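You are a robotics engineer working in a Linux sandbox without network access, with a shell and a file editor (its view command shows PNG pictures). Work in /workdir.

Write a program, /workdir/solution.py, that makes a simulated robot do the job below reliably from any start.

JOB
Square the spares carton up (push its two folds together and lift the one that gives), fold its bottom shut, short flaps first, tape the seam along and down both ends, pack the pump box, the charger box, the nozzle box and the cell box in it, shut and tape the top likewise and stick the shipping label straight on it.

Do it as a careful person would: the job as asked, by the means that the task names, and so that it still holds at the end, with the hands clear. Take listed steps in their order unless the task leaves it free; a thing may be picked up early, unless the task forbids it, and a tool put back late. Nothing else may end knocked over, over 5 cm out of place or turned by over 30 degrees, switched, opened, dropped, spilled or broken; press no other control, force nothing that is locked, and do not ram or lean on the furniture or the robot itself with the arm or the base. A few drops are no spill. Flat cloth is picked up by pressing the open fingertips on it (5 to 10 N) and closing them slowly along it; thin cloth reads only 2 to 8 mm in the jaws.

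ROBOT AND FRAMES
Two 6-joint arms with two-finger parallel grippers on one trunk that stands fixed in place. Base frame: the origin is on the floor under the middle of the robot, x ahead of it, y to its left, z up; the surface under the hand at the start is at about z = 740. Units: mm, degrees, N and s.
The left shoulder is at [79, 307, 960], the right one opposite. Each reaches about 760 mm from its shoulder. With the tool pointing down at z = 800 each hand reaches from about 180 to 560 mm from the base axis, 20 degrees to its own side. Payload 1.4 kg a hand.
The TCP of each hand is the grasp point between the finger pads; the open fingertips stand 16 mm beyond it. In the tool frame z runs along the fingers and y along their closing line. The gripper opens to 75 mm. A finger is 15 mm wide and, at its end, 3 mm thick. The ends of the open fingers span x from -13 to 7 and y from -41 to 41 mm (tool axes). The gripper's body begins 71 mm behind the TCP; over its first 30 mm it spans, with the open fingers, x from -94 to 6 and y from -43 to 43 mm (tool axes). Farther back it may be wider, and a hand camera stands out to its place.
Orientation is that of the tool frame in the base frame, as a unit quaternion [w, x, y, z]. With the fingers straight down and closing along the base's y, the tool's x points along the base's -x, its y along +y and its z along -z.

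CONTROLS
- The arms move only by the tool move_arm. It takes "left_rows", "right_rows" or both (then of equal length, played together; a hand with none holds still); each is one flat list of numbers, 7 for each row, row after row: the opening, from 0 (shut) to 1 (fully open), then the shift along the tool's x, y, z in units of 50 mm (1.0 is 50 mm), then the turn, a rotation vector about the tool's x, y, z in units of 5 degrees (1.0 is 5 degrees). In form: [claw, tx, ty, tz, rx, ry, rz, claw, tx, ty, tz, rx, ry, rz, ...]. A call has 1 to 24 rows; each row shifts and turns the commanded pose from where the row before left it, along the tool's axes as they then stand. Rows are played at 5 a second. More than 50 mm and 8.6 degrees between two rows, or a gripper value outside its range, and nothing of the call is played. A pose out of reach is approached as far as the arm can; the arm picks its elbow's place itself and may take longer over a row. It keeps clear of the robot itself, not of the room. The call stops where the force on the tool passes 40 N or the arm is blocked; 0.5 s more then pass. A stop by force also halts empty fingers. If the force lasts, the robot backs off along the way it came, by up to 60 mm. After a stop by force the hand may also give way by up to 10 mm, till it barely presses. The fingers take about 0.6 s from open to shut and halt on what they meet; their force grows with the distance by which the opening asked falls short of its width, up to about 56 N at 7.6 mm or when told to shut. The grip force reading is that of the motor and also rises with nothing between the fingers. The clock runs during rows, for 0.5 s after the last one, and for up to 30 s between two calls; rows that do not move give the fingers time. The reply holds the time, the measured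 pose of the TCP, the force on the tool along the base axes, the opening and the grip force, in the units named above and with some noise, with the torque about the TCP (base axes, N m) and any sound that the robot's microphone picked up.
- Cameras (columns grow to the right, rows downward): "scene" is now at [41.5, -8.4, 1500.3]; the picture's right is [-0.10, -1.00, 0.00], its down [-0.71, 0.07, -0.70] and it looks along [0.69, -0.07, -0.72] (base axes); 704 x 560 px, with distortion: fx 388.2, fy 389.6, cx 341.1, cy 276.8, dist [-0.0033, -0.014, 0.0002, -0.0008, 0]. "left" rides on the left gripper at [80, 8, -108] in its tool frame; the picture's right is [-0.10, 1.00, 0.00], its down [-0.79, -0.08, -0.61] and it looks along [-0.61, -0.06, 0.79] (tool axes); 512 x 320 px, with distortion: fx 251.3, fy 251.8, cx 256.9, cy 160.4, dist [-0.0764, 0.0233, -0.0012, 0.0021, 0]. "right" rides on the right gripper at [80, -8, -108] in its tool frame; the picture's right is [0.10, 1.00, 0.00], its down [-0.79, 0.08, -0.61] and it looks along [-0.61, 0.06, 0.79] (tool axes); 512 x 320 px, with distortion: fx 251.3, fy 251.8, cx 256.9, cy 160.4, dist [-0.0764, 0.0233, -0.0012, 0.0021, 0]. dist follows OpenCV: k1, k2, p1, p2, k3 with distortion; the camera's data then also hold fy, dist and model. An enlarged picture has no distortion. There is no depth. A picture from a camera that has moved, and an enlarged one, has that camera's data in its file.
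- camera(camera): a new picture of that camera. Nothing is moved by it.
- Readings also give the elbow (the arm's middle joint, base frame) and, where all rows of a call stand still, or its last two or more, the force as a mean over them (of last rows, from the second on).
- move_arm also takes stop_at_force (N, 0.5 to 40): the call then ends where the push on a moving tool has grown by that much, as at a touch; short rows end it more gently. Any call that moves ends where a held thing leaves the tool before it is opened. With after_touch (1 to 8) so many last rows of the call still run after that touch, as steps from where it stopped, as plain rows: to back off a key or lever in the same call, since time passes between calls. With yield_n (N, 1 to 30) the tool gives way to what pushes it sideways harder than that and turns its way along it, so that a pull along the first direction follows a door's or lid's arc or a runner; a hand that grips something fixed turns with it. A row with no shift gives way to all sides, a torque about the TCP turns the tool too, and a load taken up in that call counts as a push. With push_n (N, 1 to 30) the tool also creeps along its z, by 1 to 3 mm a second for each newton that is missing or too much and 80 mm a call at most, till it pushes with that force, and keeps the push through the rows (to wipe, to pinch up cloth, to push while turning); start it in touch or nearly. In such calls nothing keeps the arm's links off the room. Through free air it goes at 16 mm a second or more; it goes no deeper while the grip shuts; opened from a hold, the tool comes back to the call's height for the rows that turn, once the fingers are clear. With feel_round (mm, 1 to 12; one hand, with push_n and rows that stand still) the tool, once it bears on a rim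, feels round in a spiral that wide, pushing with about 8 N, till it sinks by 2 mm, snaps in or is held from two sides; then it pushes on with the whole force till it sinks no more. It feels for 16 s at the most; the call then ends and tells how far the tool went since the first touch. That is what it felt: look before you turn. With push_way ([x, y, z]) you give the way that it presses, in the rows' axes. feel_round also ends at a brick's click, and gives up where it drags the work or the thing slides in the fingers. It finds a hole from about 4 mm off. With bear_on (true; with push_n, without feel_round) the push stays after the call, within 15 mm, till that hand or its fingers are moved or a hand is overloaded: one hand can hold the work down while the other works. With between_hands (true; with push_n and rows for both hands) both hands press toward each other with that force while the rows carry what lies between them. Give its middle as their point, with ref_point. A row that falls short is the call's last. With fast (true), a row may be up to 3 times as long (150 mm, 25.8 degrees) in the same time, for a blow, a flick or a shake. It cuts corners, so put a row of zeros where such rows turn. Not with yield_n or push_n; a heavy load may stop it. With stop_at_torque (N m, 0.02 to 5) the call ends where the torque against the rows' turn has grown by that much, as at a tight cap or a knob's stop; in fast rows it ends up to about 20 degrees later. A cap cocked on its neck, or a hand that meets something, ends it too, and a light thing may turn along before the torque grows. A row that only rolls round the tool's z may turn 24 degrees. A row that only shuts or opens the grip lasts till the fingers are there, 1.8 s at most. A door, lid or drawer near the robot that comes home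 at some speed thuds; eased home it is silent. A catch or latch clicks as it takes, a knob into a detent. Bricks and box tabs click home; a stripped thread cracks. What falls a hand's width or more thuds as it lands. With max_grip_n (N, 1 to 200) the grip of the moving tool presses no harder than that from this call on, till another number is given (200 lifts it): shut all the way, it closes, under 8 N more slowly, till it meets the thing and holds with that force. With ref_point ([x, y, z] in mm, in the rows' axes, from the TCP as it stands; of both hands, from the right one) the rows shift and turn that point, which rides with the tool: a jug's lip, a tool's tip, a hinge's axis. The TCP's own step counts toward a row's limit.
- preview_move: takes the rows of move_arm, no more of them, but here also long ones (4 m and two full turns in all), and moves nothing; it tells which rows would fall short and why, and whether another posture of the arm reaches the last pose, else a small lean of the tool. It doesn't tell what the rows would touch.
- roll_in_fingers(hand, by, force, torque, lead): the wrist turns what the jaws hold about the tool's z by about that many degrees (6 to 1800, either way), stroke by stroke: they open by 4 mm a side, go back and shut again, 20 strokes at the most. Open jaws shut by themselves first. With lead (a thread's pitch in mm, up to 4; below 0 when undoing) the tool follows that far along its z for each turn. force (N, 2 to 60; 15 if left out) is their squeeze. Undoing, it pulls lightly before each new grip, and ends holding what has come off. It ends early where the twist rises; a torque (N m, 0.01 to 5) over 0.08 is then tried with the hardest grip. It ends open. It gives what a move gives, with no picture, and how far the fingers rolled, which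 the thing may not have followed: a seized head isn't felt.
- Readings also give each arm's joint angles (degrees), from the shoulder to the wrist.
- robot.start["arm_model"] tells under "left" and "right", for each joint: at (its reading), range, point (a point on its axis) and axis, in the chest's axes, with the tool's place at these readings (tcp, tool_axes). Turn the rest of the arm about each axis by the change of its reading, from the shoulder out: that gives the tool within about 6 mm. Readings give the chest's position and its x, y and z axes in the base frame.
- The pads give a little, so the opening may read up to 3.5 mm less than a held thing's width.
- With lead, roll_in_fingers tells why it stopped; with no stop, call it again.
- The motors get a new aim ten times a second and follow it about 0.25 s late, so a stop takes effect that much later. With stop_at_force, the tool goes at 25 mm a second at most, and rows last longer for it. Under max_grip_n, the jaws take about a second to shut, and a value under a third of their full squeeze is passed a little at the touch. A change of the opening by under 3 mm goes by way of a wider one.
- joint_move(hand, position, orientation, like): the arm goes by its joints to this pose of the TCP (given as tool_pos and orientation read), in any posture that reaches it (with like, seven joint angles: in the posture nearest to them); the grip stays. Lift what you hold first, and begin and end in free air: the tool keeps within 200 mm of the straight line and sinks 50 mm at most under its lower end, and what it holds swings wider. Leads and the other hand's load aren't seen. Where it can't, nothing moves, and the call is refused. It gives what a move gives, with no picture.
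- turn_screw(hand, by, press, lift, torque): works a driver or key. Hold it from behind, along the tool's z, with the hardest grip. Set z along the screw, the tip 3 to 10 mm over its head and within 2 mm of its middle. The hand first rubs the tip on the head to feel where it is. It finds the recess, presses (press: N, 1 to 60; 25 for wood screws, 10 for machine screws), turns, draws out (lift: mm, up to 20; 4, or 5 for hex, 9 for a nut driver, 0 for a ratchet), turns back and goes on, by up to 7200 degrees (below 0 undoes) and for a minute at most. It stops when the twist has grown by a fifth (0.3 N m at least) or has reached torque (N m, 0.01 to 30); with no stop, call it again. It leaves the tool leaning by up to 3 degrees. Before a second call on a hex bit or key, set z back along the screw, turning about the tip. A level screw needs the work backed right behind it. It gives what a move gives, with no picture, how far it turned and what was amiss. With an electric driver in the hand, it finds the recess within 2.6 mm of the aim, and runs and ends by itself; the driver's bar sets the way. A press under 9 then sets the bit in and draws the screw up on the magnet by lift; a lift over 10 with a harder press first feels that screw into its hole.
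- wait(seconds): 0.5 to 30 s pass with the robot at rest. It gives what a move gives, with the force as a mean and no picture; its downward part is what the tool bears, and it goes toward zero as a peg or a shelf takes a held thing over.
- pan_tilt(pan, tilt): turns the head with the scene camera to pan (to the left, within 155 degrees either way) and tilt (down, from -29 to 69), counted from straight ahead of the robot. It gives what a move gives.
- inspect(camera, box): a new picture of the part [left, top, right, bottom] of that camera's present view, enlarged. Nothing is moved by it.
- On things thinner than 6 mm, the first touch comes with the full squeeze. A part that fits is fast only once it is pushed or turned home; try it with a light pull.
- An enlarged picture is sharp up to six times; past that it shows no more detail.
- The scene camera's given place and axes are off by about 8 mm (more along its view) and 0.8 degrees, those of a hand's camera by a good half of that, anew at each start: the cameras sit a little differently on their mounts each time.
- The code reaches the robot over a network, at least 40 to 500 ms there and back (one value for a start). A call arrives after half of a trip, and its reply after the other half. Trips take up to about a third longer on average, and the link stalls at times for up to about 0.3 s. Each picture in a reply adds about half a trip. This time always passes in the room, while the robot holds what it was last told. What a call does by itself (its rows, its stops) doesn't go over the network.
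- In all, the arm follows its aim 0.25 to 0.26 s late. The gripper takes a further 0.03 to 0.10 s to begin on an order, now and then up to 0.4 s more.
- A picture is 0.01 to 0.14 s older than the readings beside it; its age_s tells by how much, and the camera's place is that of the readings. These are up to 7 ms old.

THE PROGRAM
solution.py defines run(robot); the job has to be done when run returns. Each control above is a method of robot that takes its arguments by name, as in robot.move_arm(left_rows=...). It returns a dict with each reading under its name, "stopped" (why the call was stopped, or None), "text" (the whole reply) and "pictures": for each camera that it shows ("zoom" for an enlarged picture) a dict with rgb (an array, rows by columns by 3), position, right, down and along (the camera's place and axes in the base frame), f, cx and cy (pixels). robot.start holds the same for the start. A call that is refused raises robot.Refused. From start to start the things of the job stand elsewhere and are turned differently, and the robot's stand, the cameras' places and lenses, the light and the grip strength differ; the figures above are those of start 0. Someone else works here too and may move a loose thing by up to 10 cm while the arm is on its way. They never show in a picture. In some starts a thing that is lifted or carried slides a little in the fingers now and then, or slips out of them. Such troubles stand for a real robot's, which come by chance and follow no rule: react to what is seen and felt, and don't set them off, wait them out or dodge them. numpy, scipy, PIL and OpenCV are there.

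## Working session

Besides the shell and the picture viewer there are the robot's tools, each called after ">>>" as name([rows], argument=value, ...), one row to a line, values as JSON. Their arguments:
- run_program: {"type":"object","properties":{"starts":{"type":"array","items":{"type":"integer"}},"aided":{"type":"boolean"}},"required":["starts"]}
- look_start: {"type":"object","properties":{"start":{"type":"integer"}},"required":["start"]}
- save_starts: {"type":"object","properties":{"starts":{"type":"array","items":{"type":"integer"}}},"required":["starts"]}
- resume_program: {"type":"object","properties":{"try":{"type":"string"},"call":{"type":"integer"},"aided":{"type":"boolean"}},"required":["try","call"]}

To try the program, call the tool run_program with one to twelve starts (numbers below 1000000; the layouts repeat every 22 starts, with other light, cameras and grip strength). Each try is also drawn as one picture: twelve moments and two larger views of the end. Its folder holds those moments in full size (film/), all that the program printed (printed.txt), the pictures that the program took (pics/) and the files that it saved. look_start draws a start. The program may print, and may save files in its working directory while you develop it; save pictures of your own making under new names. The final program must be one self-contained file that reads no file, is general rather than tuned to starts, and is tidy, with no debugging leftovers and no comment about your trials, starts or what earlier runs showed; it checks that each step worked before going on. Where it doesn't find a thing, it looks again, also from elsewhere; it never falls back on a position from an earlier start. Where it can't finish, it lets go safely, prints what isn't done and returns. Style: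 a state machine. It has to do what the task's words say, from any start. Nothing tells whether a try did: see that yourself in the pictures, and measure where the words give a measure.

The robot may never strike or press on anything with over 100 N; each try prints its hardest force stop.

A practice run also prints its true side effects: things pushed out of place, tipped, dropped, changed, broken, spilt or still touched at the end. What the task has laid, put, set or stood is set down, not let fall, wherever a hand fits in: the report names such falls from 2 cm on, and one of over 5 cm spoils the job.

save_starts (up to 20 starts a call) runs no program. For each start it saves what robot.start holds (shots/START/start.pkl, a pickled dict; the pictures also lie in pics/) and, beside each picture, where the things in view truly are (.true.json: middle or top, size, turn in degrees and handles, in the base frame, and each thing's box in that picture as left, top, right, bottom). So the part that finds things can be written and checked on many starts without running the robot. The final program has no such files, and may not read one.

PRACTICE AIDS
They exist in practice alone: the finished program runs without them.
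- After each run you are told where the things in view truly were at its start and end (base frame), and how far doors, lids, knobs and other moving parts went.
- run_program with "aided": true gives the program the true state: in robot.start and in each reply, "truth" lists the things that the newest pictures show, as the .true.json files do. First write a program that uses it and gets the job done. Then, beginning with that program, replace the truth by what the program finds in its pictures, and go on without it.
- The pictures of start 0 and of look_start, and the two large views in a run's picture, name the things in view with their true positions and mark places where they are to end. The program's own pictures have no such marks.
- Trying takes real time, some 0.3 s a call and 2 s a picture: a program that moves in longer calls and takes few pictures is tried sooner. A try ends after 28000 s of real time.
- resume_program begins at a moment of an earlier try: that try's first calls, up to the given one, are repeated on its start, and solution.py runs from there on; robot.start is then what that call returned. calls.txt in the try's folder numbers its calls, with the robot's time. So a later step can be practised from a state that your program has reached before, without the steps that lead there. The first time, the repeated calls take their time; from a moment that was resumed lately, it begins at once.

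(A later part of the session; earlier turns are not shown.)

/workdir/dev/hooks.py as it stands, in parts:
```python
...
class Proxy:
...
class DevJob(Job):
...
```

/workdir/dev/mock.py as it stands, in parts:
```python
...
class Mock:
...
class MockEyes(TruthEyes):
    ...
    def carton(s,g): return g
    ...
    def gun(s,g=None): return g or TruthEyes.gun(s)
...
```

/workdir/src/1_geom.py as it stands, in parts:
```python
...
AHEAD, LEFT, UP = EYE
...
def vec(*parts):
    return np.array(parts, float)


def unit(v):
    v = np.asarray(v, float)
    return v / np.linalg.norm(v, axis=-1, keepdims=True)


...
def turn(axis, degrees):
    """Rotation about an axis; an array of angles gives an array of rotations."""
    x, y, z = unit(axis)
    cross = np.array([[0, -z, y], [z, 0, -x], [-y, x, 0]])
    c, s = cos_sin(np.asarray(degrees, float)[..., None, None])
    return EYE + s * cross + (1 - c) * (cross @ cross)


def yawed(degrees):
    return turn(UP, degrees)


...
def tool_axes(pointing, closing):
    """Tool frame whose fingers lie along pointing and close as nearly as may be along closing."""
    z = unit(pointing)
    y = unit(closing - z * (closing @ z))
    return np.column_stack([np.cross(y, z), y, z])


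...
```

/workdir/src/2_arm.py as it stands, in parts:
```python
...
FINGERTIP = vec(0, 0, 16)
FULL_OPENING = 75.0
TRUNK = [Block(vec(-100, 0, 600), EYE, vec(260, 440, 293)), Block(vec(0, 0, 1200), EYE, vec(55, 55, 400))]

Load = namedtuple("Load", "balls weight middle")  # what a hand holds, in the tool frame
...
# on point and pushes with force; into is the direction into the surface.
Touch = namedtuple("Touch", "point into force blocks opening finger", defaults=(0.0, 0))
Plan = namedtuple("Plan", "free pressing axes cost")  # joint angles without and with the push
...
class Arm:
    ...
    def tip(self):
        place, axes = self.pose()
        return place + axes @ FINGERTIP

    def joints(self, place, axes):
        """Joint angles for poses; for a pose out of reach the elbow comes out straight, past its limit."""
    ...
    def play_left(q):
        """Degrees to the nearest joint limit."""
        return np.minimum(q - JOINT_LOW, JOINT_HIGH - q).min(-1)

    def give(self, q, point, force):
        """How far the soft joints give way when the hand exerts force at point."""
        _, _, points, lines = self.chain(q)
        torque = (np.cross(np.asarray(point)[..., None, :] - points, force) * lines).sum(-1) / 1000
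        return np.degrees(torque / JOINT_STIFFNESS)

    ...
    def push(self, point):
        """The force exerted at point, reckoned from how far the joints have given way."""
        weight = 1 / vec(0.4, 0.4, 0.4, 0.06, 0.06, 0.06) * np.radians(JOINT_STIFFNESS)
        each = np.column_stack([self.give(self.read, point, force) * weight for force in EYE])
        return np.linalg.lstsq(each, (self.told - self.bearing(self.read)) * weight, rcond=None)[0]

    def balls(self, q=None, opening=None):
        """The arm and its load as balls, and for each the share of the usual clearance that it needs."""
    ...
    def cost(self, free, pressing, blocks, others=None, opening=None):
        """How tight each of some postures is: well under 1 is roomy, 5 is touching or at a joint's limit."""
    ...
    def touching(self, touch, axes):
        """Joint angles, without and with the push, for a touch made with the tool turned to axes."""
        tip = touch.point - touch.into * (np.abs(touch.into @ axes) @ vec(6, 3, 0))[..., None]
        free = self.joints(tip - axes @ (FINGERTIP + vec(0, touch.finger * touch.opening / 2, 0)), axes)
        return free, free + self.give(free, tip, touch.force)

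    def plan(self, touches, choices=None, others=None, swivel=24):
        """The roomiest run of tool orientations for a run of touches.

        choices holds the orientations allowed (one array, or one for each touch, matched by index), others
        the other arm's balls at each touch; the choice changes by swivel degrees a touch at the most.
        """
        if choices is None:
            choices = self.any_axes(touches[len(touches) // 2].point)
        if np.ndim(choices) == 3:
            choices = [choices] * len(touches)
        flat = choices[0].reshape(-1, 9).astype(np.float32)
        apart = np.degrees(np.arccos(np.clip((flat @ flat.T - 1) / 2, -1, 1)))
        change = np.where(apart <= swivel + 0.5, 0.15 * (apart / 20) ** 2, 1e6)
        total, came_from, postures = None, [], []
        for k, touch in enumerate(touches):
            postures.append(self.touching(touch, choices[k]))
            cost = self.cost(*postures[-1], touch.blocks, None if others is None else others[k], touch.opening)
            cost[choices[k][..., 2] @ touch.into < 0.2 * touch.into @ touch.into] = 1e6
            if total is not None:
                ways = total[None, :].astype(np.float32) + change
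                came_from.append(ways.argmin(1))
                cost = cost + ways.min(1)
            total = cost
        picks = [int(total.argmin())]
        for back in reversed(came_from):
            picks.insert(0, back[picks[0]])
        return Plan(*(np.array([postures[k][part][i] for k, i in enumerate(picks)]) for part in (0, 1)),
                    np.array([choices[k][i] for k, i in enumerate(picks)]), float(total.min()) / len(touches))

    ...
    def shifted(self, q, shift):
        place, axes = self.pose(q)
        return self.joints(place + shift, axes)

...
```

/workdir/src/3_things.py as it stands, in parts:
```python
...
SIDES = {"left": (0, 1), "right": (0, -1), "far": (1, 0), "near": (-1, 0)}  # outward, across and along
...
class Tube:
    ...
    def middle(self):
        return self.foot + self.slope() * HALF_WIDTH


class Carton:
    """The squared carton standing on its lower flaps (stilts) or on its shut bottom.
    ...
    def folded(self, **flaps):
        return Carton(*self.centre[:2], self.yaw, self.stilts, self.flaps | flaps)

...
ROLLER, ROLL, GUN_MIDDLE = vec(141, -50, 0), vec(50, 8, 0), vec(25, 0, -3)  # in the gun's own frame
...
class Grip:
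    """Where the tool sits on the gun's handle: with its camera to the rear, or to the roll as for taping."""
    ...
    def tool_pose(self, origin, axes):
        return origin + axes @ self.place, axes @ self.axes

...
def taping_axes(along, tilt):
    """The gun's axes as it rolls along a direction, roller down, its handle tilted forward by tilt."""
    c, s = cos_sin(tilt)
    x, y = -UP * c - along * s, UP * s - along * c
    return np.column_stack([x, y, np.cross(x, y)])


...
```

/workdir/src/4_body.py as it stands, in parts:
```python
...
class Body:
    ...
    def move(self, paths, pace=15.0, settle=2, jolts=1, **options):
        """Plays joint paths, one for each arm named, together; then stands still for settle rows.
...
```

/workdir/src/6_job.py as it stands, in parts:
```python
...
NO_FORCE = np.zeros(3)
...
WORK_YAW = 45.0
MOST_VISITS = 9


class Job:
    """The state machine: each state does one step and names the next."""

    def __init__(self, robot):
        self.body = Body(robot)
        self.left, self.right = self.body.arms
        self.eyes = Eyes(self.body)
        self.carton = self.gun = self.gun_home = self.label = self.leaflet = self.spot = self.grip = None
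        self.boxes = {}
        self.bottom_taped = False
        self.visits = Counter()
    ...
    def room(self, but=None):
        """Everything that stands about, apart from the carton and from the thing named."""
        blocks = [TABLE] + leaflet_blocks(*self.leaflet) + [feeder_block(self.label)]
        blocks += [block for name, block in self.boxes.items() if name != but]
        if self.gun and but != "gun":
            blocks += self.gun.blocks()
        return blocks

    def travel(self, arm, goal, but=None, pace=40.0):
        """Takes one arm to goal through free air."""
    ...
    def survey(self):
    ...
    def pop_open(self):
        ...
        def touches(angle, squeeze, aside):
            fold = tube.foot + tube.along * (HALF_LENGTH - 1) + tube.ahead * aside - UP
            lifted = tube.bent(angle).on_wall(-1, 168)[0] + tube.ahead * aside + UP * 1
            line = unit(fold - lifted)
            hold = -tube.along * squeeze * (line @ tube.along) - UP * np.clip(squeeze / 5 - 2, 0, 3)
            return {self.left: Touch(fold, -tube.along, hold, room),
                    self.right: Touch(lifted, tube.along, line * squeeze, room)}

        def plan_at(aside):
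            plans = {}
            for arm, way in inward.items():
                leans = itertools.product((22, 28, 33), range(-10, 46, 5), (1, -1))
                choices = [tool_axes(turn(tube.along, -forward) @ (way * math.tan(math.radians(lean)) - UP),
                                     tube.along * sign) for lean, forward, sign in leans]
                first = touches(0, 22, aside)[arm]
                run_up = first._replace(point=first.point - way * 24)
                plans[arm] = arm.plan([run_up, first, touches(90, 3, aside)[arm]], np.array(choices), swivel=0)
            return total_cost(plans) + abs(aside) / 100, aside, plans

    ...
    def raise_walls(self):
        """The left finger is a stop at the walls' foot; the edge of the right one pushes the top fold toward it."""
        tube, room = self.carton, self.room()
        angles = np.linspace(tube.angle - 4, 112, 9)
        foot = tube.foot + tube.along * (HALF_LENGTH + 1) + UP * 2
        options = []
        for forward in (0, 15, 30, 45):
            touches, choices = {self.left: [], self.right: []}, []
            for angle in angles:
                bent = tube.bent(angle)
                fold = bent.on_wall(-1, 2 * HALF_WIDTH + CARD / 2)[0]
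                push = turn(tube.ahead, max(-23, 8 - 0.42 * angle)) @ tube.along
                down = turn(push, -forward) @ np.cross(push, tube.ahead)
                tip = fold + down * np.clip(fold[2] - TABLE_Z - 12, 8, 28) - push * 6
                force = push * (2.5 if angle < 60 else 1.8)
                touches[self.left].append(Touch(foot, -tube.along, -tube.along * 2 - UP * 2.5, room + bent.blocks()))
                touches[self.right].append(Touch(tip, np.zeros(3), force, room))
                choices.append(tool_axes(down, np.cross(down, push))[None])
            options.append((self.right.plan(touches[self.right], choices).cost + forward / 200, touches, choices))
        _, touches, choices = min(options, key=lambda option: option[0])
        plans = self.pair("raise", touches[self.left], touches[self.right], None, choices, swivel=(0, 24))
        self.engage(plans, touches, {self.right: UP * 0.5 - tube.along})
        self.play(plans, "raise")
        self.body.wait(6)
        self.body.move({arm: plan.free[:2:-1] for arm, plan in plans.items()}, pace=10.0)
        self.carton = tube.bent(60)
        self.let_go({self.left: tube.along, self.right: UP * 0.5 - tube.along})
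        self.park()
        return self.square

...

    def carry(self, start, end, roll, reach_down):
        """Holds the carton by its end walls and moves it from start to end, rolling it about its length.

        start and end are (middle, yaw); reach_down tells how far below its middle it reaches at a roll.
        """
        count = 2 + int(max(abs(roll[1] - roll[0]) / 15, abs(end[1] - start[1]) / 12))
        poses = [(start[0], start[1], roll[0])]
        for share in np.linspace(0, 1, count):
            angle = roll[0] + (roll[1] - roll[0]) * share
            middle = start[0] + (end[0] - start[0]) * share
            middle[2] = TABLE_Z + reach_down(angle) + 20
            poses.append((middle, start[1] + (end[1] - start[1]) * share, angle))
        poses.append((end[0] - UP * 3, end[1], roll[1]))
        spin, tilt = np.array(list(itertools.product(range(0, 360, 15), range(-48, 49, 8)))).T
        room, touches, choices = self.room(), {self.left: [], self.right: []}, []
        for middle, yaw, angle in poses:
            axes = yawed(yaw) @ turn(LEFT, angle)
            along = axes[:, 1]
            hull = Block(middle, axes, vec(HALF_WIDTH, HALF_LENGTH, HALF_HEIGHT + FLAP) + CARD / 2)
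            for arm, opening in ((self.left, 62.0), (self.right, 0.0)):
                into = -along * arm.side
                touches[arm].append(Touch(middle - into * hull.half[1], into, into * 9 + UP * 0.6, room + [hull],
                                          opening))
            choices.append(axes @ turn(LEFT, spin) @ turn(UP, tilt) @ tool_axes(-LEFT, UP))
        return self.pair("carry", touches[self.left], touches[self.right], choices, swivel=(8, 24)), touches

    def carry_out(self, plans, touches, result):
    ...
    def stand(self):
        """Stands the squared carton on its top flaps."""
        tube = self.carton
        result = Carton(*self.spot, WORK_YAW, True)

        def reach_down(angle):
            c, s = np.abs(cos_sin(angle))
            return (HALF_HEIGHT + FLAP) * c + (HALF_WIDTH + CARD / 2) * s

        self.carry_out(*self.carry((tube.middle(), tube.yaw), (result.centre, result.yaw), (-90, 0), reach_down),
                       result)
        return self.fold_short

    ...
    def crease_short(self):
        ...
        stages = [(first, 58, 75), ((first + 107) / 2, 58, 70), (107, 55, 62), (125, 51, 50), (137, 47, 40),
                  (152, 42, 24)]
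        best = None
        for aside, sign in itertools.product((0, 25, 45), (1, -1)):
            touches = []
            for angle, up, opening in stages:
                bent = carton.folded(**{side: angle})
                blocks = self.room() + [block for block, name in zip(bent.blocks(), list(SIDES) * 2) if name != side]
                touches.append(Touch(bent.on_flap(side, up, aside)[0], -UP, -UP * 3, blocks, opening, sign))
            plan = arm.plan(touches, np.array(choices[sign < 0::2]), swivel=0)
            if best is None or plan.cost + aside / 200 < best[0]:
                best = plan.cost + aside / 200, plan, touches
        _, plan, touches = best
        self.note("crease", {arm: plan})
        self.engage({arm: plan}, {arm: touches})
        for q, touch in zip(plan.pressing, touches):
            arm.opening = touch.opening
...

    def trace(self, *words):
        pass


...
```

View /workdir/runs/048_start18/film.png

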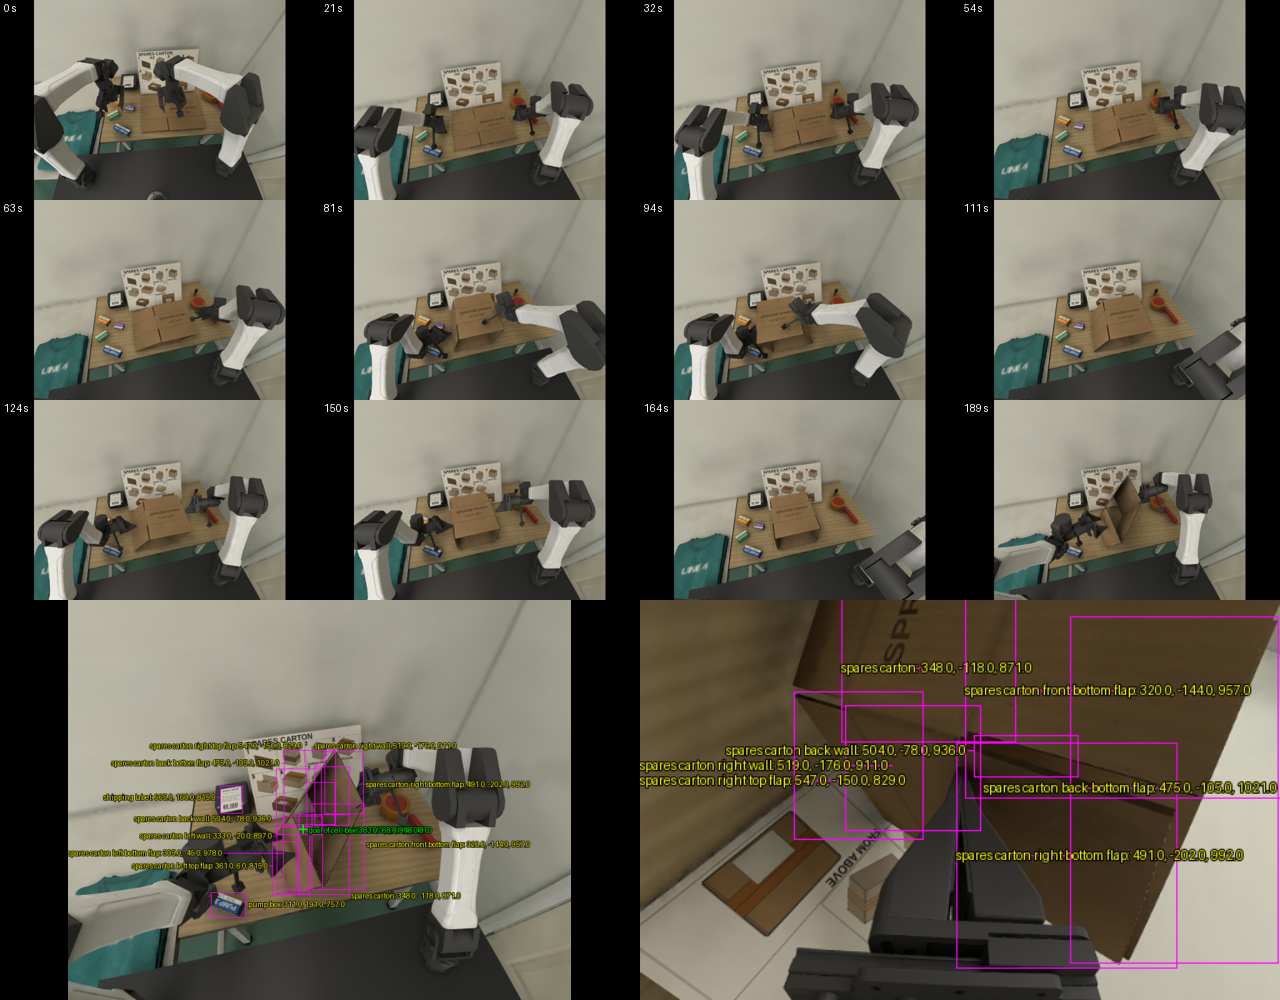

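```bash
cd /workdir; python3 - <<'E'
p='src/2_arm.py';s=open(p).read()
s=s.replace("FULL_OPENING = 75.0\n","FULL_OPENING = 75.0\nFINGER_EDGES = unit([(0, 0.3, -1), (0, -0.3, -1), (-0.97, 0.3, -1), (-0.97, -0.3, -1)])  # from the tip; they are slippery\n")
s=s.replace("def plan(self, touches, choices=None, others=None, swivel=24):","def plan(self, touches, choices=None, others=None, swivel=24, by_tip=True):")
s=s.replace("""changes by swivel degrees a touch at the most.
""","""changes by swivel degrees a touch at the most.
        With by_tip, nothing but the very tip is to come near the surface touched.
""")
s=s.replace("""            cost[choices[k][..., 2] @ touch.into < 0.2 * touch.into @ touch.into] = 1e6
""","""            if by_tip and touch.into.any():
                rake = np.degrees(np.arcsin((-touch.into @ choices[k] @ FINGER_EDGES.T).min(-1)))
                cost += np.exp((10 - rake) / 6)
""")
open(p,'w').write(s)
p='src/6_job.py';s=open(p).read()
s=s.replace("touches(90, 3, aside)[arm]], np.array(choices), swivel=0)","touches(60, 3, aside)[arm]], np.array(choices), swivel=0,\n                                      by_tip=False)")
s=s.replace("def carry(self, start, end, roll, reach_down):","def carry(self, start, end, roll, reach_down, spins):")
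s=s.replace("itertools.product(range(0, 360, 15), range(-48, 49, 8))","itertools.product(spins, range(-40, 41, 8))")
s=s.replace("((self.left, 62.0), (self.right, 0.0))","((self.left, 72.0), (self.right, 0.0))")
s=s.replace("into * 9 + UP * 0.6","into * 6.5 + UP * 0.6")
s=s.replace("""        self.carry_out(*self.carry((tube.middle(), tube.yaw), (result.centre, result.yaw), (-90, 0), reach_down),
                       result)""","""        across = [middle + off for middle in (90, 270) for off in (-30, -15, 0, 15, 30)]
        self.carry_out(*self.carry((tube.middle(), tube.yaw), (result.centre, result.yaw), (-90, 0), reach_down,
                                   across), result)""")
open(p,'w').write(s)
E
export OMP_NUM_THREADS=1 OPENBLAS_NUM_THREADS=1; python3 dev/build.py VERBOSE=1; python3 dev/mock.py 18 2>&1 | tail -12; python3 dev/mock.py 0 2 4 8 14 17;python3 dev/build.py VERBOSE=1 at=048:stand
```

```text
  plan pop l 0.20 (-57,63)-(-57,63) r 0.21 (38,53)-(38,53)
  plan raise r 0.02 (1,44)-(-21,40) l 2.42 (-44,29)-(-44,29)
  plan square l 0.81 (-67,16)-(-89,11) r 0.05 (70,21)-(78,33)
  plan carry l 0.34 (-68,11)-(-57,20) r 0.14 (79,29)-(79,29)
  plan fold l 0.06 (-43,9)-(-37,48) r 0.42 (75,21)-(104,79)
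  plan crease l 0.09 (-64,58)-(-64,58)
  plan crease r 0.21 (85,48)-(85,48)
  plan fold l 0.06 (-96,21)-(-80,45) r 0.03 (20,29)-(20,50)
18 [ 398. -150.] 376s 140calls 8cpu 
2 [ 420. -240.] 53s 22calls 2cpu pop:8.8/0.3 raise:0.0/7.5 TROUBLE raise_walls no room for the hands
0 [ 420. -260.] 404s 146calls 7cpu pop:0.3/0.3 raise:0.0/2.5 square:0.5/0.1 carry:0.1/0.6 fold:0.1/0.9 crease:0.1 crease:1.0 fold:0.1/0.0
4 [ 344. -180.] 162s 62calls 6cpu pop:1.0/1.2 raise:0.0/4.5 square:1.2/0.1 carry:11.3/0.3 TROUBLE stand no room for the hands
14 [ 420. -160.] 5s 6calls 0cpu pop:15.2/0.2 TROUBLE pop_open no room for the hands at the folds
17 [ 338.1 -150. ] 152s 56calls 4cpu pop:0.2/0.3 raise:2.0/0.2 square:0.7/0.0 carry:15.2/0.1 TROUBLE stand no room for the hands
8 [ 420. -250.] 401s 146calls 7cpu pop:0.2/0.3 raise:0.0/2.9 square:0.7/0.1 carry:0.1/0.6 fold:0.1/0.8 crease:0.1 crease:0.8 fold:0.1/0.0
resume 048_start18 call 68 163.9 163.9
```

>>> resume_program(try="048_start18", call=68, aided=true)

```text
start 18: the program ran to its end; ended at 194 s after 12 calls; force stops 0; side effects: sp carton left is still touched; picture: runs/049_start18/film.png
truly, at the start (base frame, mm): spares carton middle [425.0, -50.0, 742.0], turned -90.0 degrees; pump box middle [311.0, 191.0, 757.0], turned 59.0 degrees; spares carton inside top [380.0, -50.0, 828.0], turned -90.0 degrees; charger box middle [534.0, 256.0, 757.0], turned 55.0 degrees; nozzle box middle [419.0, 256.0, 754.0], turned 120.0 degrees; cell box middle [472.0, 149.0, 751.0], turned -112.0 degrees; shipping label middle [665.0, 160.0, 815.0], turned -90.0 degrees; spares carton front bottom flap middle [331.0, -50.0, 742.0], turned to 0.0 degrees (shut 90.0, open 0.0); spares carton left bottom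 flap middle [335.0, -15.0, 749.0], turned to 0.0 degrees (shut 90.0, open 0.0); spares carton back bottom flap middle [331.0, -220.0, 752.0], turned to 0.0 degrees (shut 90.0, open 0.0); spares carton left wall middle [425.0, -15.0, 749.0], turned to 2.0 degrees (shut 90.0, open 0.0); spares carton back wall middle [425.0, -220.0, 752.0], turned to 178.0 degrees (shut 90.0, open 0.0); spares carton front top flap middle [519.0, -50.0, 742.0], turned to 0.0 degrees (shut 90.0, open 0.0); spares carton left top flap middle [515.0, -15.0, 749.0], turned to 0.0 degrees (shut 90.0, open 0.0); spares carton back top flap middle [519.0, -220.0, 752.0], turned to 0.0 degrees (shut 90.0, open 0.0); folded teal t-shirt middle [307.0, 496.0, 769.0], turned -89.0 degrees
truly, at the end (base frame, mm): spares carton middle [347.0, -167.0, 886.0], turned -21.0 degrees; pump box middle [311.0, 191.0, 757.0], turned 59.0 degrees; charger box middle [534.0, 256.0, 757.0], turned 55.0 degrees; nozzle box middle [419.0, 256.0, 754.0], turned 120.0 degrees; cell box middle [472.0, 149.0, 751.0], turned -112.0 degrees; shipping label middle [665.0, 160.0, 815.0], turned -90.0 degrees; spares carton left wall middle [306.0, -75.0, 913.0], turned to 56.1 degrees (shut 90.0, open 0.0); spares carton left bottom flap middle [308.0, -99.0, 999.0], turned to 0.0 degrees (shut 90.0, open 0.0); spares carton right bottom flap middle [532.0, -189.0, 968.0], turned to -0.1 degrees (shut 90.0, open 0.0); spares carton right wall middle [530.0, -165.0, 882.0], turned to 56.1 degrees (shut 90.0, open 0.0); spares carton left top flap middle [304.0, -51.0, 826.0], turned to 0.0 degrees (shut 90.0, open 0.0); spares carton front bottom flap middle [349.0, -192.0, 976.0], turned to 0.4 degrees (shut 90.0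, open 0.0); spares carton right top flap middle [528.0, -141.0, 795.0], turned to -0.0 degrees (shut 90.0, open 0.0); spares carton front top flap middle [345.0, -141.0, 796.0], turned to 1.7 degrees (shut 90.0, open 0.0); spares carton back wall middle [489.0, -72.0, 909.0], turned to 123.9 degrees (shut 90.0, open 0.0); spares carton back bottom flap middle [492.0, -97.0, 999.0], turned to 0.1 degrees (shut 90.0, open 0.0)
truly, parts that move: spares carton front bottom flap turns from 90 (shut) to 0 (open) degrees: 0 at the start, 0 to 0.4 on the way, 0.4 at the end; spares carton left bottom flap turns from 90 (shut) to 0 (open) degrees: 0 at the start, 0 to 0 on the way, 0 at the end; spares carton back bottom flap turns from 90 (shut) to 0 (open) degrees: 0 at the start, 0 to 0.1 on the way, 0.1 at the end; spares carton left wall turns from 90 (shut) to 0 (open) degrees: 2 at the start, 2 to 135 on the way, 56.1 at the end; spares carton back wall turns from 90 (shut) to 0 (open) degrees: 178 at the start, 45 to 178 on the way, 123.9 at the end; spares carton front top flap turns from 90 (shut) to 0 (open) degrees: 0 at the start, 0 to 1.7 on the way, 1.7 at the end; spares carton left top flap turns from 90 (shut) to 0 (open) degrees: 0 at the start, 0 to 0 on the way, 0 at the end; spares carton back top flap turns from 90 (shut) to 0 (open) degrees: 0 at the start, 0 to 0 on the way, 0 at the end
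resume 163.9 163.9 stand
== stand t 163.9
  plan carry l 0.40 (-60,15)-(-57,20) r 0.14 (80,29)-(80,29)
    carry 0 l[-0.1 -5.5  0.5] r[-0.7  5.6  0.9] [430.0, -76.0, 742.0] y-89 t0 lw=89.6
    carry 1 l[-0.2 -4.8  1.4] r[-0.5  5.1  1.2] [424.0, -74.0, 758.0] y-88 t2 lw=87.2
    carry 2 l[ 0.1 -4.3  1.2] r[-1.8  4.3  1.5] [403.0, -85.0, 789.0] y-82 t14 lw=87.8
    carry 3 l[ 0.  -2.7  1.7] r[-1.9  5.6  1. ] [381.0, -102.0, 818.0] y-75 t26 lw=86.5
    carry 4 l[ 0.7 -2.2  1.5] r[-2.3  4.8  1.3] [359.0, -121.0, 842.0] y-68 t39 lw=85.4
    carry 5 l[0.5 0.3 2.1] r[-3.   4.5  0.9] [351.0, -128.0, 861.0] y-51 t55 lw=73.8
    carry 6 l[ 1.6 -0.3  1.9] r[-4.1  3.3  0.7] [339.0, -144.0, 872.0] y-44 t62 lw=70.2
    carry 7 l[ 2.3 -1.1  1. ] r[-3.6  2.9 -1.2] [333.0, -158.0, 873.0] y-37 t65 lw=65.8
    carry 8 l[-0.3  1.4  1.2] r[-0.8  0.2 -0.2] [346.0, -167.0, 886.0] y-22 t76 lw=56.1
TROUBLE the carton is not between the hands
```

```bash
cd /workdir; cut -c1-150 runs/049_start18/printed.txt | head -60
```

```text
resume 163.9 163.9 stand
== stand t 163.9
  plan carry l 0.40 (-60,15)-(-57,20) r 0.14 (80,29)-(80,29)
    carry 0 l[-0.1 -5.5  0.5] r[-0.7  5.6  0.9] [430.0, -76.0, 742.0] y-89 t0 lw=89.6
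    carry 1 l[-0.2 -4.8  1.4] r[-0.5  5.1  1.2] [424.0, -74.0, 758.0] y-88 t2 lw=87.2
    carry 2 l[ 0.1 -4.3  1.2] r[-1.8  4.3  1.5] [403.0, -85.0, 789.0] y-82 t14 lw=87.8
    carry 3 l[ 0.  -2.7  1.7] r[-1.9  5.6  1. ] [381.0, -102.0, 818.0] y-75 t26 lw=86.5
    carry 4 l[ 0.7 -2.2  1.5] r[-2.3  4.8  1.3] [359.0, -121.0, 842.0] y-68 t39 lw=85.4
    carry 5 l[0.5 0.3 2.1] r[-3.   4.5  0.9] [351.0, -128.0, 861.0] y-51 t55 lw=73.8
    carry 6 l[ 1.6 -0.3  1.9] r[-4.1  3.3  0.7] [339.0, -144.0, 872.0] y-44 t62 lw=70.2
    carry 7 l[ 2.3 -1.1  1. ] r[-3.6  2.9 -1.2] [333.0, -158.0, 873.0] y-37 t65 lw=65.8
    carry 8 l[-0.3  1.4  1.2] r[-0.8  0.2 -0.2] [346.0, -167.0, 886.0] y-22 t76 lw=56.1
TROUBLE the carton is not between the hands
```

```bash
cd /workdir; cat > dev/x_fric.py <<'E'
def fric(s):
    b=s.body;A=s.right;A.opening=0.0;P=b.robot;sgn=1
    for tau,phi in [(10,0),(10,90),(25,90),(25,0),(25,45),(25,180),(38,0),(38,45),(38,90),(38,20),(52,0),(52,20),(52,45),(52,90),(62,90)]:
        # phi: 0 straight edge down, 90 flank down, 180 sloped edge down
        z=yawed(15)@turn(LEFT,90-tau)@AHEAD;R=tool_axes(z,yawed(15)@LEFT)@turn(UP,phi if phi<180 else 0)
        if phi==180: R=tool_axes(yawed(15)@turn(LEFT,90-tau)@AHEAD,-LEFT)
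        if phi==180: z=turn(AHEAD,tau)@-UP;R=tool_axes(z,AHEAD);R=R if R[2,0]>0 else R@turn(UP,180)
        c0=vec(*P.truth['spares carton']['centre']);p=vec(c0[0],c0[1]-70,754)
        q=lambda d,F:A.touching(Touch(p+d,-UP,-UP*F,[]),R)[1]
        if A.play_left(q(0*UP,0))<2: print(tau,phi,'no');continue
        s.travel(A,q(UP*35,0));b.move({A:q(UP*5,0)},pace=10,settle=0);b.move({A:q(0*UP,8)},pace=5)
        c1=vec(*P.truth['spares carton']['centre']);t1=A.tip()
        b.move({A:q(LEFT*sgn*38,8)},pace=8);c2=vec(*P.truth['spares carton']['centre'])
        print(tau,phi,'carton',(c2-c1)[1],'tip %.0f'%(A.tip()-t1)[1],A.push(A.tip()),'down in tool',(-UP@R*10));sgn=-1 if c2[1]>-50 else 1
        b.move({A:A.read},settle=0);b.move({A:A.shifted(A.told,UP*35)},settle=0)
DevJob.square=lambda s:fric(s)
E
python3 dev/build.py x=x_fric.py
```

```text
(no output)
```

>>> run_program(starts=[18], aided=true)

```text
start 18: the program ran to its end; ended at 185 s after 96 calls; force stops 0; side effects: none; picture: runs/050_start18/film.png
truly, at the start (base frame, mm): spares carton middle [425.0, -50.0, 742.0], turned -90.0 degrees; pump box middle [311.0, 191.0, 757.0], turned 59.0 degrees; spares carton inside top [380.0, -50.0, 828.0], turned -90.0 degrees; charger box middle [534.0, 256.0, 757.0], turned 55.0 degrees; nozzle box middle [419.0, 256.0, 754.0], turned 120.0 degrees; cell box middle [472.0, 149.0, 751.0], turned -112.0 degrees; shipping label middle [665.0, 160.0, 815.0], turned -90.0 degrees; spares carton front bottom flap middle [331.0, -50.0, 742.0], turned to 0.0 degrees (shut 90.0, open 0.0); spares carton left bottom flap middle [335.0, -15.0, 749.0], turned to 0.0 degrees (shut 90.0, open 0.0); spares carton back bottom flap middle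 [331.0, -220.0, 752.0], turned to 0.0 degrees (shut 90.0, open 0.0); spares carton left wall middle [425.0, -15.0, 749.0], turned to 2.0 degrees (shut 90.0, open 0.0); spares carton back wall middle [425.0, -220.0, 752.0], turned to 178.0 degrees (shut 90.0, open 0.0); spares carton front top flap middle [519.0, -50.0, 742.0], turned to 0.0 degrees (shut 90.0, open 0.0); spares carton left top flap middle [515.0, -15.0, 749.0], turned to 0.0 degrees (shut 90.0, open 0.0); spares carton back top flap middle [519.0, -220.0, 752.0], turned to 0.0 degrees (shut 90.0, open 0.0); folded teal t-shirt middle [307.0, 496.0, 769.0], turned -89.0 degrees
truly, at the end (base frame, mm): spares carton middle [443.0, -50.0, 742.0], turned -91.0 degrees; pump box middle [311.0, 191.0, 757.0], turned 59.0 degrees; spares carton inside top [399.0, -49.0, 828.0], turned -91.0 degrees; charger box middle [534.0, 256.0, 757.0], turned 55.0 degrees; nozzle box middle [419.0, 256.0, 754.0], turned 120.0 degrees; cell box middle [472.0, 149.0, 751.0], turned -112.0 degrees; shipping label middle [665.0, 160.0, 815.0], turned -90.0 degrees; spares carton left wall middle [444.0, -15.0, 749.0], turned to 2.0 degrees (shut 90.0, open 0.0); spares carton front bottom flap middle [349.0, -48.0, 742.0], turned to 0.1 degrees (shut 90.0, open 0.0); spares carton back wall middle [439.0, -220.0, 752.0], turned to 178.0 degrees (shut 90.0, open 0.0); spares carton front top flap middle [537.0, -53.0, 742.0], turned to 0.1 degrees (shut 90.0, open 0.0); spares carton left bottom flap middle [354.0, -13.0, 749.0], turned to 0.0 degrees (shut 90.0, open 0.0); spares carton left top flap middle [534.0, -17.0, 749.0], turned to 0.0 degrees (shut 90.0, open 0.0); spares carton back bottom flap middle [345.0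, -218.0, 752.0], turned to 0.0 degrees (shut 90.0, open 0.0); spares carton back top flap middle [533.0, -222.0, 752.0], turned to 0.0 degrees (shut 90.0, open 0.0); carton leaflet middle [689.0, -135.0, 873.0], turned -90.0 degrees
truly, parts that move: spares carton front bottom flap turns from 90 (shut) to 0 (open) degrees: 0 at the start, 0 to 0.1 on the way, 0.1 at the end; spares carton left bottom flap turns from 90 (shut) to 0 (open) degrees: 0 at the start, 0 to 0 on the way, 0 at the end; spares carton back bottom flap turns from 90 (shut) to 0 (open) degrees: 0 at the start, 0 to 0 on the way, 0 at the end; spares carton left wall turns from 90 (shut) to 0 (open) degrees: 2 at the start, 2 to 2 on the way, 2 at the end; spares carton back wall turns from 90 (shut) to 0 (open) degrees: 178 at the start, 178 to 178 on the way, 178 at the end; spares carton front top flap turns from 90 (shut) to 0 (open) degrees: 0 at the start, 0 to 0.1 on the way, 0.1 at the end; spares carton left top flap turns from 90 (shut) to 0 (open) degrees: 0 at the start, 0 to 0 on the way, 0 at the end; spares carton back top flap turns from 90 (shut) to 0 (open) degrees: 0 at the start, 0 to 0 on the way, 0 at the end
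== survey t 0.0
== <lambda> t 8.1
10 0 carton 1.0 tip 5 [-0.5  4.3 -8.3] down in tool [1.7 0.  9.8]
10 90 carton -14.0 tip -19 [-0.1 -3.4 -5.6] down in tool [ 0.  -1.7  9.8]
25 90 carton 0.0 tip 4 [  6.1   8.7 -21.3] down in tool [ 0.  -4.2  9.1]
25 0 carton 0.0 tip 5 [  0.5   4.9 -11.3] down in tool [ 4.2 -0.   9.1]
25 45 carton 0.0 tip 4 [  2.7   6.1 -15.6] down in tool [ 3.  -3.   9.1]
25 180 carton 21.0 tip 25 [  1.1   5.6 -12.2] down in tool [-4.2  0.   9.1]
38 0 carton -14.0 tip -17 [-0.2 -3.  -5.9] down in tool [ 6.2 -0.   7.9]
38 45 carton 0.0 tip 5 [  8.3   8.3 -22.6] down in tool [ 4.4 -4.4  7.9]
38 90 carton 17.0 tip 21 [  3.6   5.  -13.8] down in tool [ 0.  -6.2  7.9]
38 20 carton -16.0 tip -20 [-0.  -2.5 -6.3] down in tool [ 5.8 -2.1  7.9]
52 0 carton 0.0 tip 36 [ 1.4  0.9 -9.1] down in tool [ 7.9 -0.   6.2]
52 20 carton 0.0 tip 28 [  1.8   2.5 -10.1] down in tool [ 7.4 -2.7  6.2]
52 45 carton 0.0 tip 25 [  2.6   3.5 -11.3] down in tool [ 5.6 -5.6  6.2]
52 90 carton 0.0 tip 31 [ 1.   1.4 -9.1] down in tool [ 0.  -7.9  6.2]
62 90 carton 3.0 tip 21 [ 1.2  3.6 -9.4] down in tool [ 0.  -8.8  4.7]
```

```bash
cd /workdir
for r in 032 033 035 037; do echo "#### $r"; awk '/^RESUME=\(/{p=1} p' runs/${r}_start18/solution.py | cut -c1-250 | head -34; done; ls dev/t1[01].py; cut -c1-200 dev/t11.py | head -50
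```

```text
#### 032
RESUME=('031_start18',214)
def run(robot):
    b=Bot(robot)
    C=V(438,-161,927);Y=rz(8.5);ex,ey=Y[:,0],Y[:,1];Rf=hold_R(ex,ey)
    b.go('right',b.cmd['right'][0]+V(0,-120,0),aim(0,70,0));sync(b,'right')
    glide(b,{'left':at('left',C+ey*80-ex*50+UP*5,Rf,0.64)});glide(b,{'left':at('left',C+ey*95-ex*30+UP*75,Rf,1)});b.cam('scene');tr2(b)
    C,psi,ex,ey=pose_true(b,927);print(C,psi);Rf=hold_R(ex,ey)
    g=fetch_gun(b)
    P=C+ey*80
    glide(b,{'left':at('left',P+UP*65,Rf,0.8)});glide(b,{'left':ff('left',P+UP*30,Rf,-UP*6,0.8)});glide(b,{'left':ff('left',P+UP*2,Rf,-UP*14,0.8)});tr2(b);b.tips()
    sig=90+psi
    cmd=gun_cmd(g,C-ey*200-UP*30,gun_frame(sig,-75));b.jgo('right',*cmd);gshow(b,g)
    b.cam('scene')
    def to(y,z,t,F,n=4):
        glide(b,{'right':gun_cmd(g,C+ey*y+UP*z,gun_frame(sig,t),F),'left':ff('left',P+UP*2,Rf,-UP*14-ey*(F@ey),0.8)},n=n,hold=2);gshow(b,g)
    to(-150,-52,-75,0*ey);to(-135,-52,-75,8*ey);b.wait(1.5);to(-135,-30,-75,8*ey);to(-135,-5,-75,8*ey);tr2(b)
    for a in (30,60,90):
        c,s=cs(a);to(-122-13*c,1+13*s,-75+a,8*(ey*c-UP*s))
    c=b.cam('scene');zoom_at(b,C,260,c)
    to(-90,14,15,-8*UP);to(-50,14,15,-8*UP);tr2(b)
    c=b.cam('scene');zoom_at(b,C,260,c);b.cam('left')
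    b.save()
#### 033
RESUME=('032_start18',243)
def run(robot):
    b=Bot(robot);g=grasp(1,15,-55)
    C=V(449.5,-157,927);psi=3;Y=rz(psi);ex,ey=Y[:,0],Y[:,1];Rf=hold_R(ex,ey);P=C+ey*80;sig=90+psi
    def to(y,z,t,F,n=4,left=True):
        G={'right':gun_cmd(g,C-ex*6+ey*y+UP*z,gun_frame(sig,t),F)}
        if left: G['left']=ff('left',P+UP*2,Rf,-UP*14-ey*(F@ey),0.8)
        glide(b,G,n=n,hold=2);gshow(b,g)
    to(-133,8,-60,5*ey);to(-128,22,-45,3*ey);to(-112,20,-30,0*ey);to(-108,14,-15,-8*UP)
    c=b.cam('scene');zoom_at(b,C,260,c)
    to(-80,14,0,-8*UP);to(-40,14,0,-8*UP);tr2(b)
    c=b.cam('scene');zoom_at(b,C,260,c);b.cam('left')
    glide(b,{'left':at('left',P+UP*10,Rf,0.8)});glide(b,{'left':at('left',P+UP*60+ey*200,Rf,0.8)});tr2(b)
    for y in (0,50,100): to(y,14,0,-8*UP,left=False)
    tr2(b);c=b.cam('scene');zoom_at(b,C,260,c);b.cam('left')
    b.save()
#### 035
RESUME=('034_start18',272)
def run(robot):
    b=Bot(robot);g=grasp(1,15,-55)
    C=V(444.5,-154,927);psi=1;Y=rz(psi);ex,ey=Y[:,0],Y[:,1];sig=90+psi
    def to(y,z,t,F=V(0,0,0),n=4):
        glide(b,{'right':gun_cmd(g,C-ex*1+ey*y+UP*z,gun_frame(sig,t),F)},n=n,hold=2);gshow(b,g,str(V(*b.truth['spares carton left wall']['centre'])))
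    def see():
        c=b.cam("left");u=c.px(V(445,-20,890))[0];x0=min(max(u[0]-80,0),352);y0=min(max(u[1]-50,0),220);b.zoom("left",[x0,y0,x0+160,y0+100])
    to(129,-45,50,-1*UP);see()
    for y,t in ((130,40),(132,30),(134,20),(136,10),(138,0)): to(y,-45,t,-1*UP);see()
    to(138,-55,0,-2*UP);see()
    to(200,-30,10);see()
    b.save()
#### 037
RESUME=('034_start18',268)
def run(robot):
    b=Bot(robot);g=grasp(1,15,-55)
    C=V(444.5,-154,927);psi=1;Y=rz(psi);ex,ey=Y[:,0],Y[:,1];sig=90+psi
    def to(y,z,t,F=V(0,0,0),n=4):
        glide(b,{'right':gun_cmd(g,C-ex*1+ey*y+UP*z,gun_frame(sig,t),F)},n=n,hold=1);gshow(b,g,str(V(*b.truth['spares carton left wall']['centre'])))
    def see():
        c=b.cam("left");u=c.px(V(445,-50,890))[0];x0=min(max(u[0]-80,0),352);y0=min(max(u[1]-50,0),220);b.zoom("left",[x0,y0,x0+160,y0+100])
    to(129,6,50,-1*UP);to(122,-8,60,-1*UP);to(112,-20,65,-1*UP);to(100,-35,65,-1*UP);to(88,-50,65,-1*UP);see()
    to(130,-60,65,-1*UP);see()
    b.save()
dev/t10.py
dev/t11.py
exec(open('lib0.py').read());exec(open('lib1.py').read());exec(open('lib2.py').read())
from scipy.spatial.distance import cdist
import sys
def pg(A,B): return float((cdist(A[:,:3],B[:,:3])-A[:,3,None]-B[None,:,3]).min())
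g=grasp(1,15,-55)
ORI=[(az,p,r,aim(az,p,r)) for az in range(-120,31,15) for p in (15,30,45,60) for r in range(-120,121,40)]
def right_set(C,psi,phases):
    Y=rz(psi);u=Y[:,1];S=[];m=99
    for y,z,t in phases:
        ro=C+u*y+UP*z;G=gun_frame(90+psi,t);p,R=on_gun(ro-G@ROLLER,G,g);mm=margin('right',p,R);m=min(m,mm)
        if mm<-20: return None,mm
        B=np.vstack([balls('right',p,R,22),gun_balls(ro,G)]);m=min(m,box_gap(B[:-30],DECK),pg(B,POLE));S.append(B)
    return np.vstack(S),m
for H in (927,841):
  for C in ((420,-60),(420,-150),(420,-240),(480,-150)):
    for psi in (-15,0,30,45,60,75,90):
        C3=V(*C,H);Y=rz(psi);ex,u=Y[:,0],Y[:,1]
        S,m=right_set(C3,psi,((115,14,20),(135,0,45),(135,-50,55),(137,-45,20)))
        _,m0=right_set(C3,psi,((-135,-50,-25),(-135,10,-15)))
        if S is None or m<0: continue
        best=(-99,)
        for a,bb in ((90,-55),(90,55),(20,-50),(20,50),(20,0),(-50,0)):
            for az,pp,r,R in ORI:
                p=tcp_for(C3+u*a+ex*bb+UP*2,R)
                if margin('left',p,R)<8: continue
                B=balls('left',p,R,0)
                if box_gap(B,(C3-UP*95,Y,V(87,122,96)))<2 or box_gap(B,DECK)<10: continue
                d=pg(B,S)
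                if d>best[0]: best=(round(d),a,bb,az,pp,r)
        print(H,C,psi,'end',round(m),'start',round(m0),best)
```

```bash
cd /workdir; python3 - <<'E'
p='src/2_arm.py';s=open(p).read()
s=s.replace("swivel=24, by_tip=True):","swivel=24):")
s=s.replace("""        With by_tip, nothing but the very tip is to come near the surface touched.
""","")
s=s.replace("""            if by_tip and touch.into.any():
                rake = np.degrees(np.arcsin((-touch.into @ choices[k] @ FINGER_EDGES.T).min(-1)))
                cost += np.exp((10 - rake) / 6)
""","""            if touch.how != ANYHOW:
                rake = np.degrees(np.arcsin((-touch.into @ choices[k] @ FINGER_EDGES.T).min(-1)))
                cost += np.exp((10 - rake) / 6)
            if touch.how == GRIPPING:
                cost += np.exp(np.minimum(np.degrees(np.arccos(choices[k][..., 2] @ touch.into * 0.9999)) - 33, 50) / 5)
""")
s=s.replace('''Touch = namedtuple("Touch", "point into force blocks opening finger", defaults=(0.0, 0))''','''# how tells whether any part of the finger will do, only its tip, or only its tip so square on that it grips.
ANYHOW, BY_TIP, GRIPPING = range(3)
Touch = namedtuple("Touch", "point into force blocks opening finger how", defaults=(0.0, 0, BY_TIP))''')
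open(p,'w').write(s)
p='src/6_job.py';s=open(p).read()
s=s.replace(""", np.array(choices), swivel=0,
                                      by_tip=False)""",""", np.array(choices), swivel=0)""")
s=s.replace("Touch(fold, -tube.along, hold, room),","Touch(fold, -tube.along, hold, room, how=ANYHOW),")
s=s.replace("Touch(lifted, tube.along, line * squeeze, room)}","Touch(lifted, tube.along, line * squeeze, room, how=ANYHOW)}")
s=s.replace("Touch(tip, np.zeros(3), force, room))","Touch(tip, np.zeros(3), force, room, how=ANYHOW))")
s=s.replace("""room + [hull],
                                          opening))""","""room + [hull],
                                          opening, how=GRIPPING))""")
s=s.replace("-UP * 3, blocks, opening, sign))","-UP * 3, blocks, opening, sign, ANYHOW))")
s=s.replace("""    def trace(self, *words):""",'''    # ---- taping

    def roller_path(self, carton, stations, offset=NO_FORCE):
        """The right arm's joints, without and with the push, that take the gun's roller through stations."""
        free, pressing = [], []
        for along, up, tilt, push_along, push_up in stations:
            axes = taping_axes(carton.along, tilt)
            roller = carton.top + carton.along * along + UP * up + offset
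            free.append(self.right.joints(*TAPING_GRIP.tool_pose(roller - axes @ ROLLER, axes)))
            pressing.append(free[-1] + self.right.give(free[-1], roller, carton.along * push_along + UP * push_up))
        return np.array(free), np.array(pressing)

    def plan_taping(self, carton):
        """The cost of taping a carton that stands so, and the left hand's touches and plans for it."""
        shut = carton.folded(**dict.fromkeys(SIDES, 90))
        room, held, self.right.load = self.room("gun"), self.right.load, TAPING_GRIP.load
        cost, swept = 0.0, {}
        for name, stations in (("hold", UP_THE_END + ON_TO_THE_TOP), ("anchor", ALONG_THE_TOP + DOWN_THE_END)):
            free, pressing = self.roller_path(carton, stations)
            cost += self.right.cost(free, pressing, room, opening=22).max()
            swept[name] = self.right.balls(free, 22)[0].reshape(-1, 4)
        self.right.load = held
        blocks = room + shut.blocks()
        hold = [Touch(carton.top + carton.along * 75 + UP * up, -UP, -UP * force, blocks, opening, how=GRIPPING)
                for up, force, opening in ((60, 0, 75), (30, 7, 72), (0, 16, 62))]
        leans = itertools.product(range(-40, 41, 8), (-1, 1))
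        choices = np.array([tool_axes(turn(carton.across, lean) @ -UP, carton.across * sign) for lean, sign in leans])
        steps = {"hold": (hold, self.left.plan(hold, choices, [swept["hold"]] * 3, swivel=0))}
        for along, across in ((85, 48), (95, 62), (60, 62)):
            point = carton.top + carton.along * along + carton.across * across
            anchor = [Touch(point, -UP, carton.along * 2 - UP * 16, blocks)]
            plan = self.left.plan(anchor, None, [swept["anchor"]])
            if "anchor" not in steps or plan.cost + 0.3 < steps["anchor"][1].cost:
                steps["anchor"] = anchor, plan
        self.costs = cost, steps["hold"][1].cost, steps["anchor"][1].cost
        return cost + sum(plan.cost for _, plan in steps.values()), steps

    def trace(self, *words):''')
s=s.replace("MOST_VISITS = 9\n",'''MOST_VISITS = 9
TAPING_GRIP, CARRYING_GRIP = Grip(True, 15), Grip(False, 20)

# The roller's way over the carton: its place along the seam and above the top, the gun's forward tilt,
# and the roller's push along the seam and upward.
UP_THE_END = [(-160, -48, -25, 0, 0), (-136, -48, -25, 4.5, 0), (-136, -28, -25, 4.5, 0), (-136, -6, -25, 4.5, 0)]
ON_TO_THE_TOP = [(-135, 6, -25, 3, 0), (-129, 19, -20, 1, 0), (-114, 19, -10, 0, 0), (-110, 12.5, 0, 0, -8),
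                 (-80, 12.5, 0, 1, -8), (-50, 12.5, 0, 1, -8)]
ALONG_THE_TOP = [(-15, 12.5, 0, 1, -8), (20, 12.5, 5, 1, -8), (55, 12.5, 15, 1, -8), (90, 12.5, 30, 1, -6),
                 (117, 12.5, 45, 1, -5)]
DOWN_THE_END = [(130, 11, 50, -1, -3), (135, 4, 55, -3, -1), (136, -8, 58, -4.5, -1), (136, -28, 60, -4.5, -1),
                (136, -48, 60, -4.5, -1), (136, -48, 45, -4.5, 0), (137, -48, 35, -4, 0), (140, -48, 25, -3, 0)]
''')
open(p,'w').write(s)
E
python3 dev/build.py; cat > dev/t20.py <<'E'
import sys;A=sys.argv[1:];sys.argv=sys.argv[:1]
exec(open('/workdir/dev/mock.py').read().split("LAYS=")[0])
def job_for(lay):
    P=Proxy(Mock(lay));job=DevJob(P);job.eyes=MockEyes(job.body);job.note=lambda *a:None;job.trace=lambda *a:None;job.survey();return job
if __name__=='__main__':
  for lay in map(int,A):
    job=job_for(lay);print('lay',lay,'leaflet',np.array(job.leaflet),'spot',job.spot,'gun',job.gun.origin,'box ymin',min(b.centre[1] for b in job.boxes.values()))
    for dx,dy in((0,0),(-40,0),(0,-60)):
      s=''
      for yaw in(10,20,30,40,50):
        for st in(True,False):
            c=Carton(job.spot[0]+dx,job.spot[1]+dy,yaw,st);job.plan_taping(c);s+=' '+'/'.join('%.1f'%min(x,99) for x in job.costs)
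        s+=' |'
      print(dx,dy,s,flush=True)
E
time python3 dev/t20.py 18 0 4
```

```text
lay 18 leaflet [ 593. -135.    0.] spot [ 398. -150.] gun [ 494. -456.  769.] box ymin 149.0
0 0  0.5/0.5/99.0 0.5/0.1/99.0 | 2.2/0.2/99.0 1.9/0.1/24.5 | 50.8/0.2/2.4 48.9/0.0/0.7 | 99.0/0.2/0.4 99.0/0.0/0.3 | 99.0/0.2/0.3 99.0/0.1/0.3 |
-40 0  2.1/0.2/99.0 1.8/0.0/99.0 | 44.0/0.2/69.3 37.2/0.0/3.8 | 99.0/0.2/0.7 99.0/0.0/0.4 | 99.0/0.2/0.3 99.0/0.0/0.3 | 99.0/0.2/0.3 99.0/0.0/0.3 |
0 -60  0.3/4.1/99.0 0.3/0.3/99.0 | 1.0/0.9/40.4 0.9/0.2/8.4 | 24.9/0.9/0.6 29.6/0.2/0.5 | 99.0/0.9/0.4 99.0/0.2/0.4 | 99.0/1.0/0.3 62.3/0.2/0.3 |
lay 0 leaflet [ 643. -335.    0.] spot [ 420. -260.] gun [ 544. -656.  769.] box ymin -76.0
0 0  0.1/99.0/99.0 0.2/4.1/99.0 | 0.2/99.0/18.5 0.2/4.1/8.0 | 0.8/4.4/0.5 0.9/1.1/0.3 | 99.0/4.6/0.5 14.1/1.2/0.4 | 99.0/99.0/0.3 99.0/4.1/0.3 |
-40 0  0.4/4.2/99.0 0.4/0.9/99.0 | 1.7/4.1/6.7 3.1/0.9/2.1 | 52.7/4.1/0.5 52.7/0.9/0.4 | 56.9/4.1/0.4 57.0/0.9/0.4 | 99.0/4.2/0.3 99.0/0.9/0.2 |
0 -60  0.1/99.0/28.0 0.1/99.0/91.8 | 0.2/99.0/4.9 0.2/99.0/3.9 | 99.0/99.0/0.6 1.2/99.0/0.5 | 99.0/99.0/0.6 99.0/99.0/0.5 | 99.0/99.0/0.5 99.0/99.0/0.4 |
lay 4 leaflet [ 539.  -224.3   -1. ] spot [ 344. -180.] gun [ 454. -535.  769.] box ymin 27.0
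0 0  2.4/0.2/99.0 4.1/0.1/99.0 | 99.0/0.2/16.5 99.0/0.0/1.2 | 99.0/0.2/0.5 99.0/0.0/0.3 | 99.0/0.2/0.4 99.0/0.0/0.3 | 99.0/0.2/0.2 99.0/0.1/0.2 |
-40 0  40.5/0.2/99.0 43.5/0.0/13.5 | 99.0/0.2/3.0 99.0/0.0/0.4 | 99.0/0.2/0.4 99.0/0.0/0.3 | 99.0/0.2/0.3 99.0/0.0/0.3 | 99.0/0.2/0.2 99.0/0.1/0.2 |
0 -60  1.6/1.0/99.0 4.0/0.2/60.1 | 78.1/0.9/2.9 70.6/0.2/0.8 | 99.0/0.9/0.4 99.0/0.2/0.4 | 99.0/0.9/0.3 99.0/0.2/0.3 | 99.0/1.8/0.2 99.0/0.3/0.2 |
real	4m38.897s
user	3m28.699s
sys	1m39.799s
```

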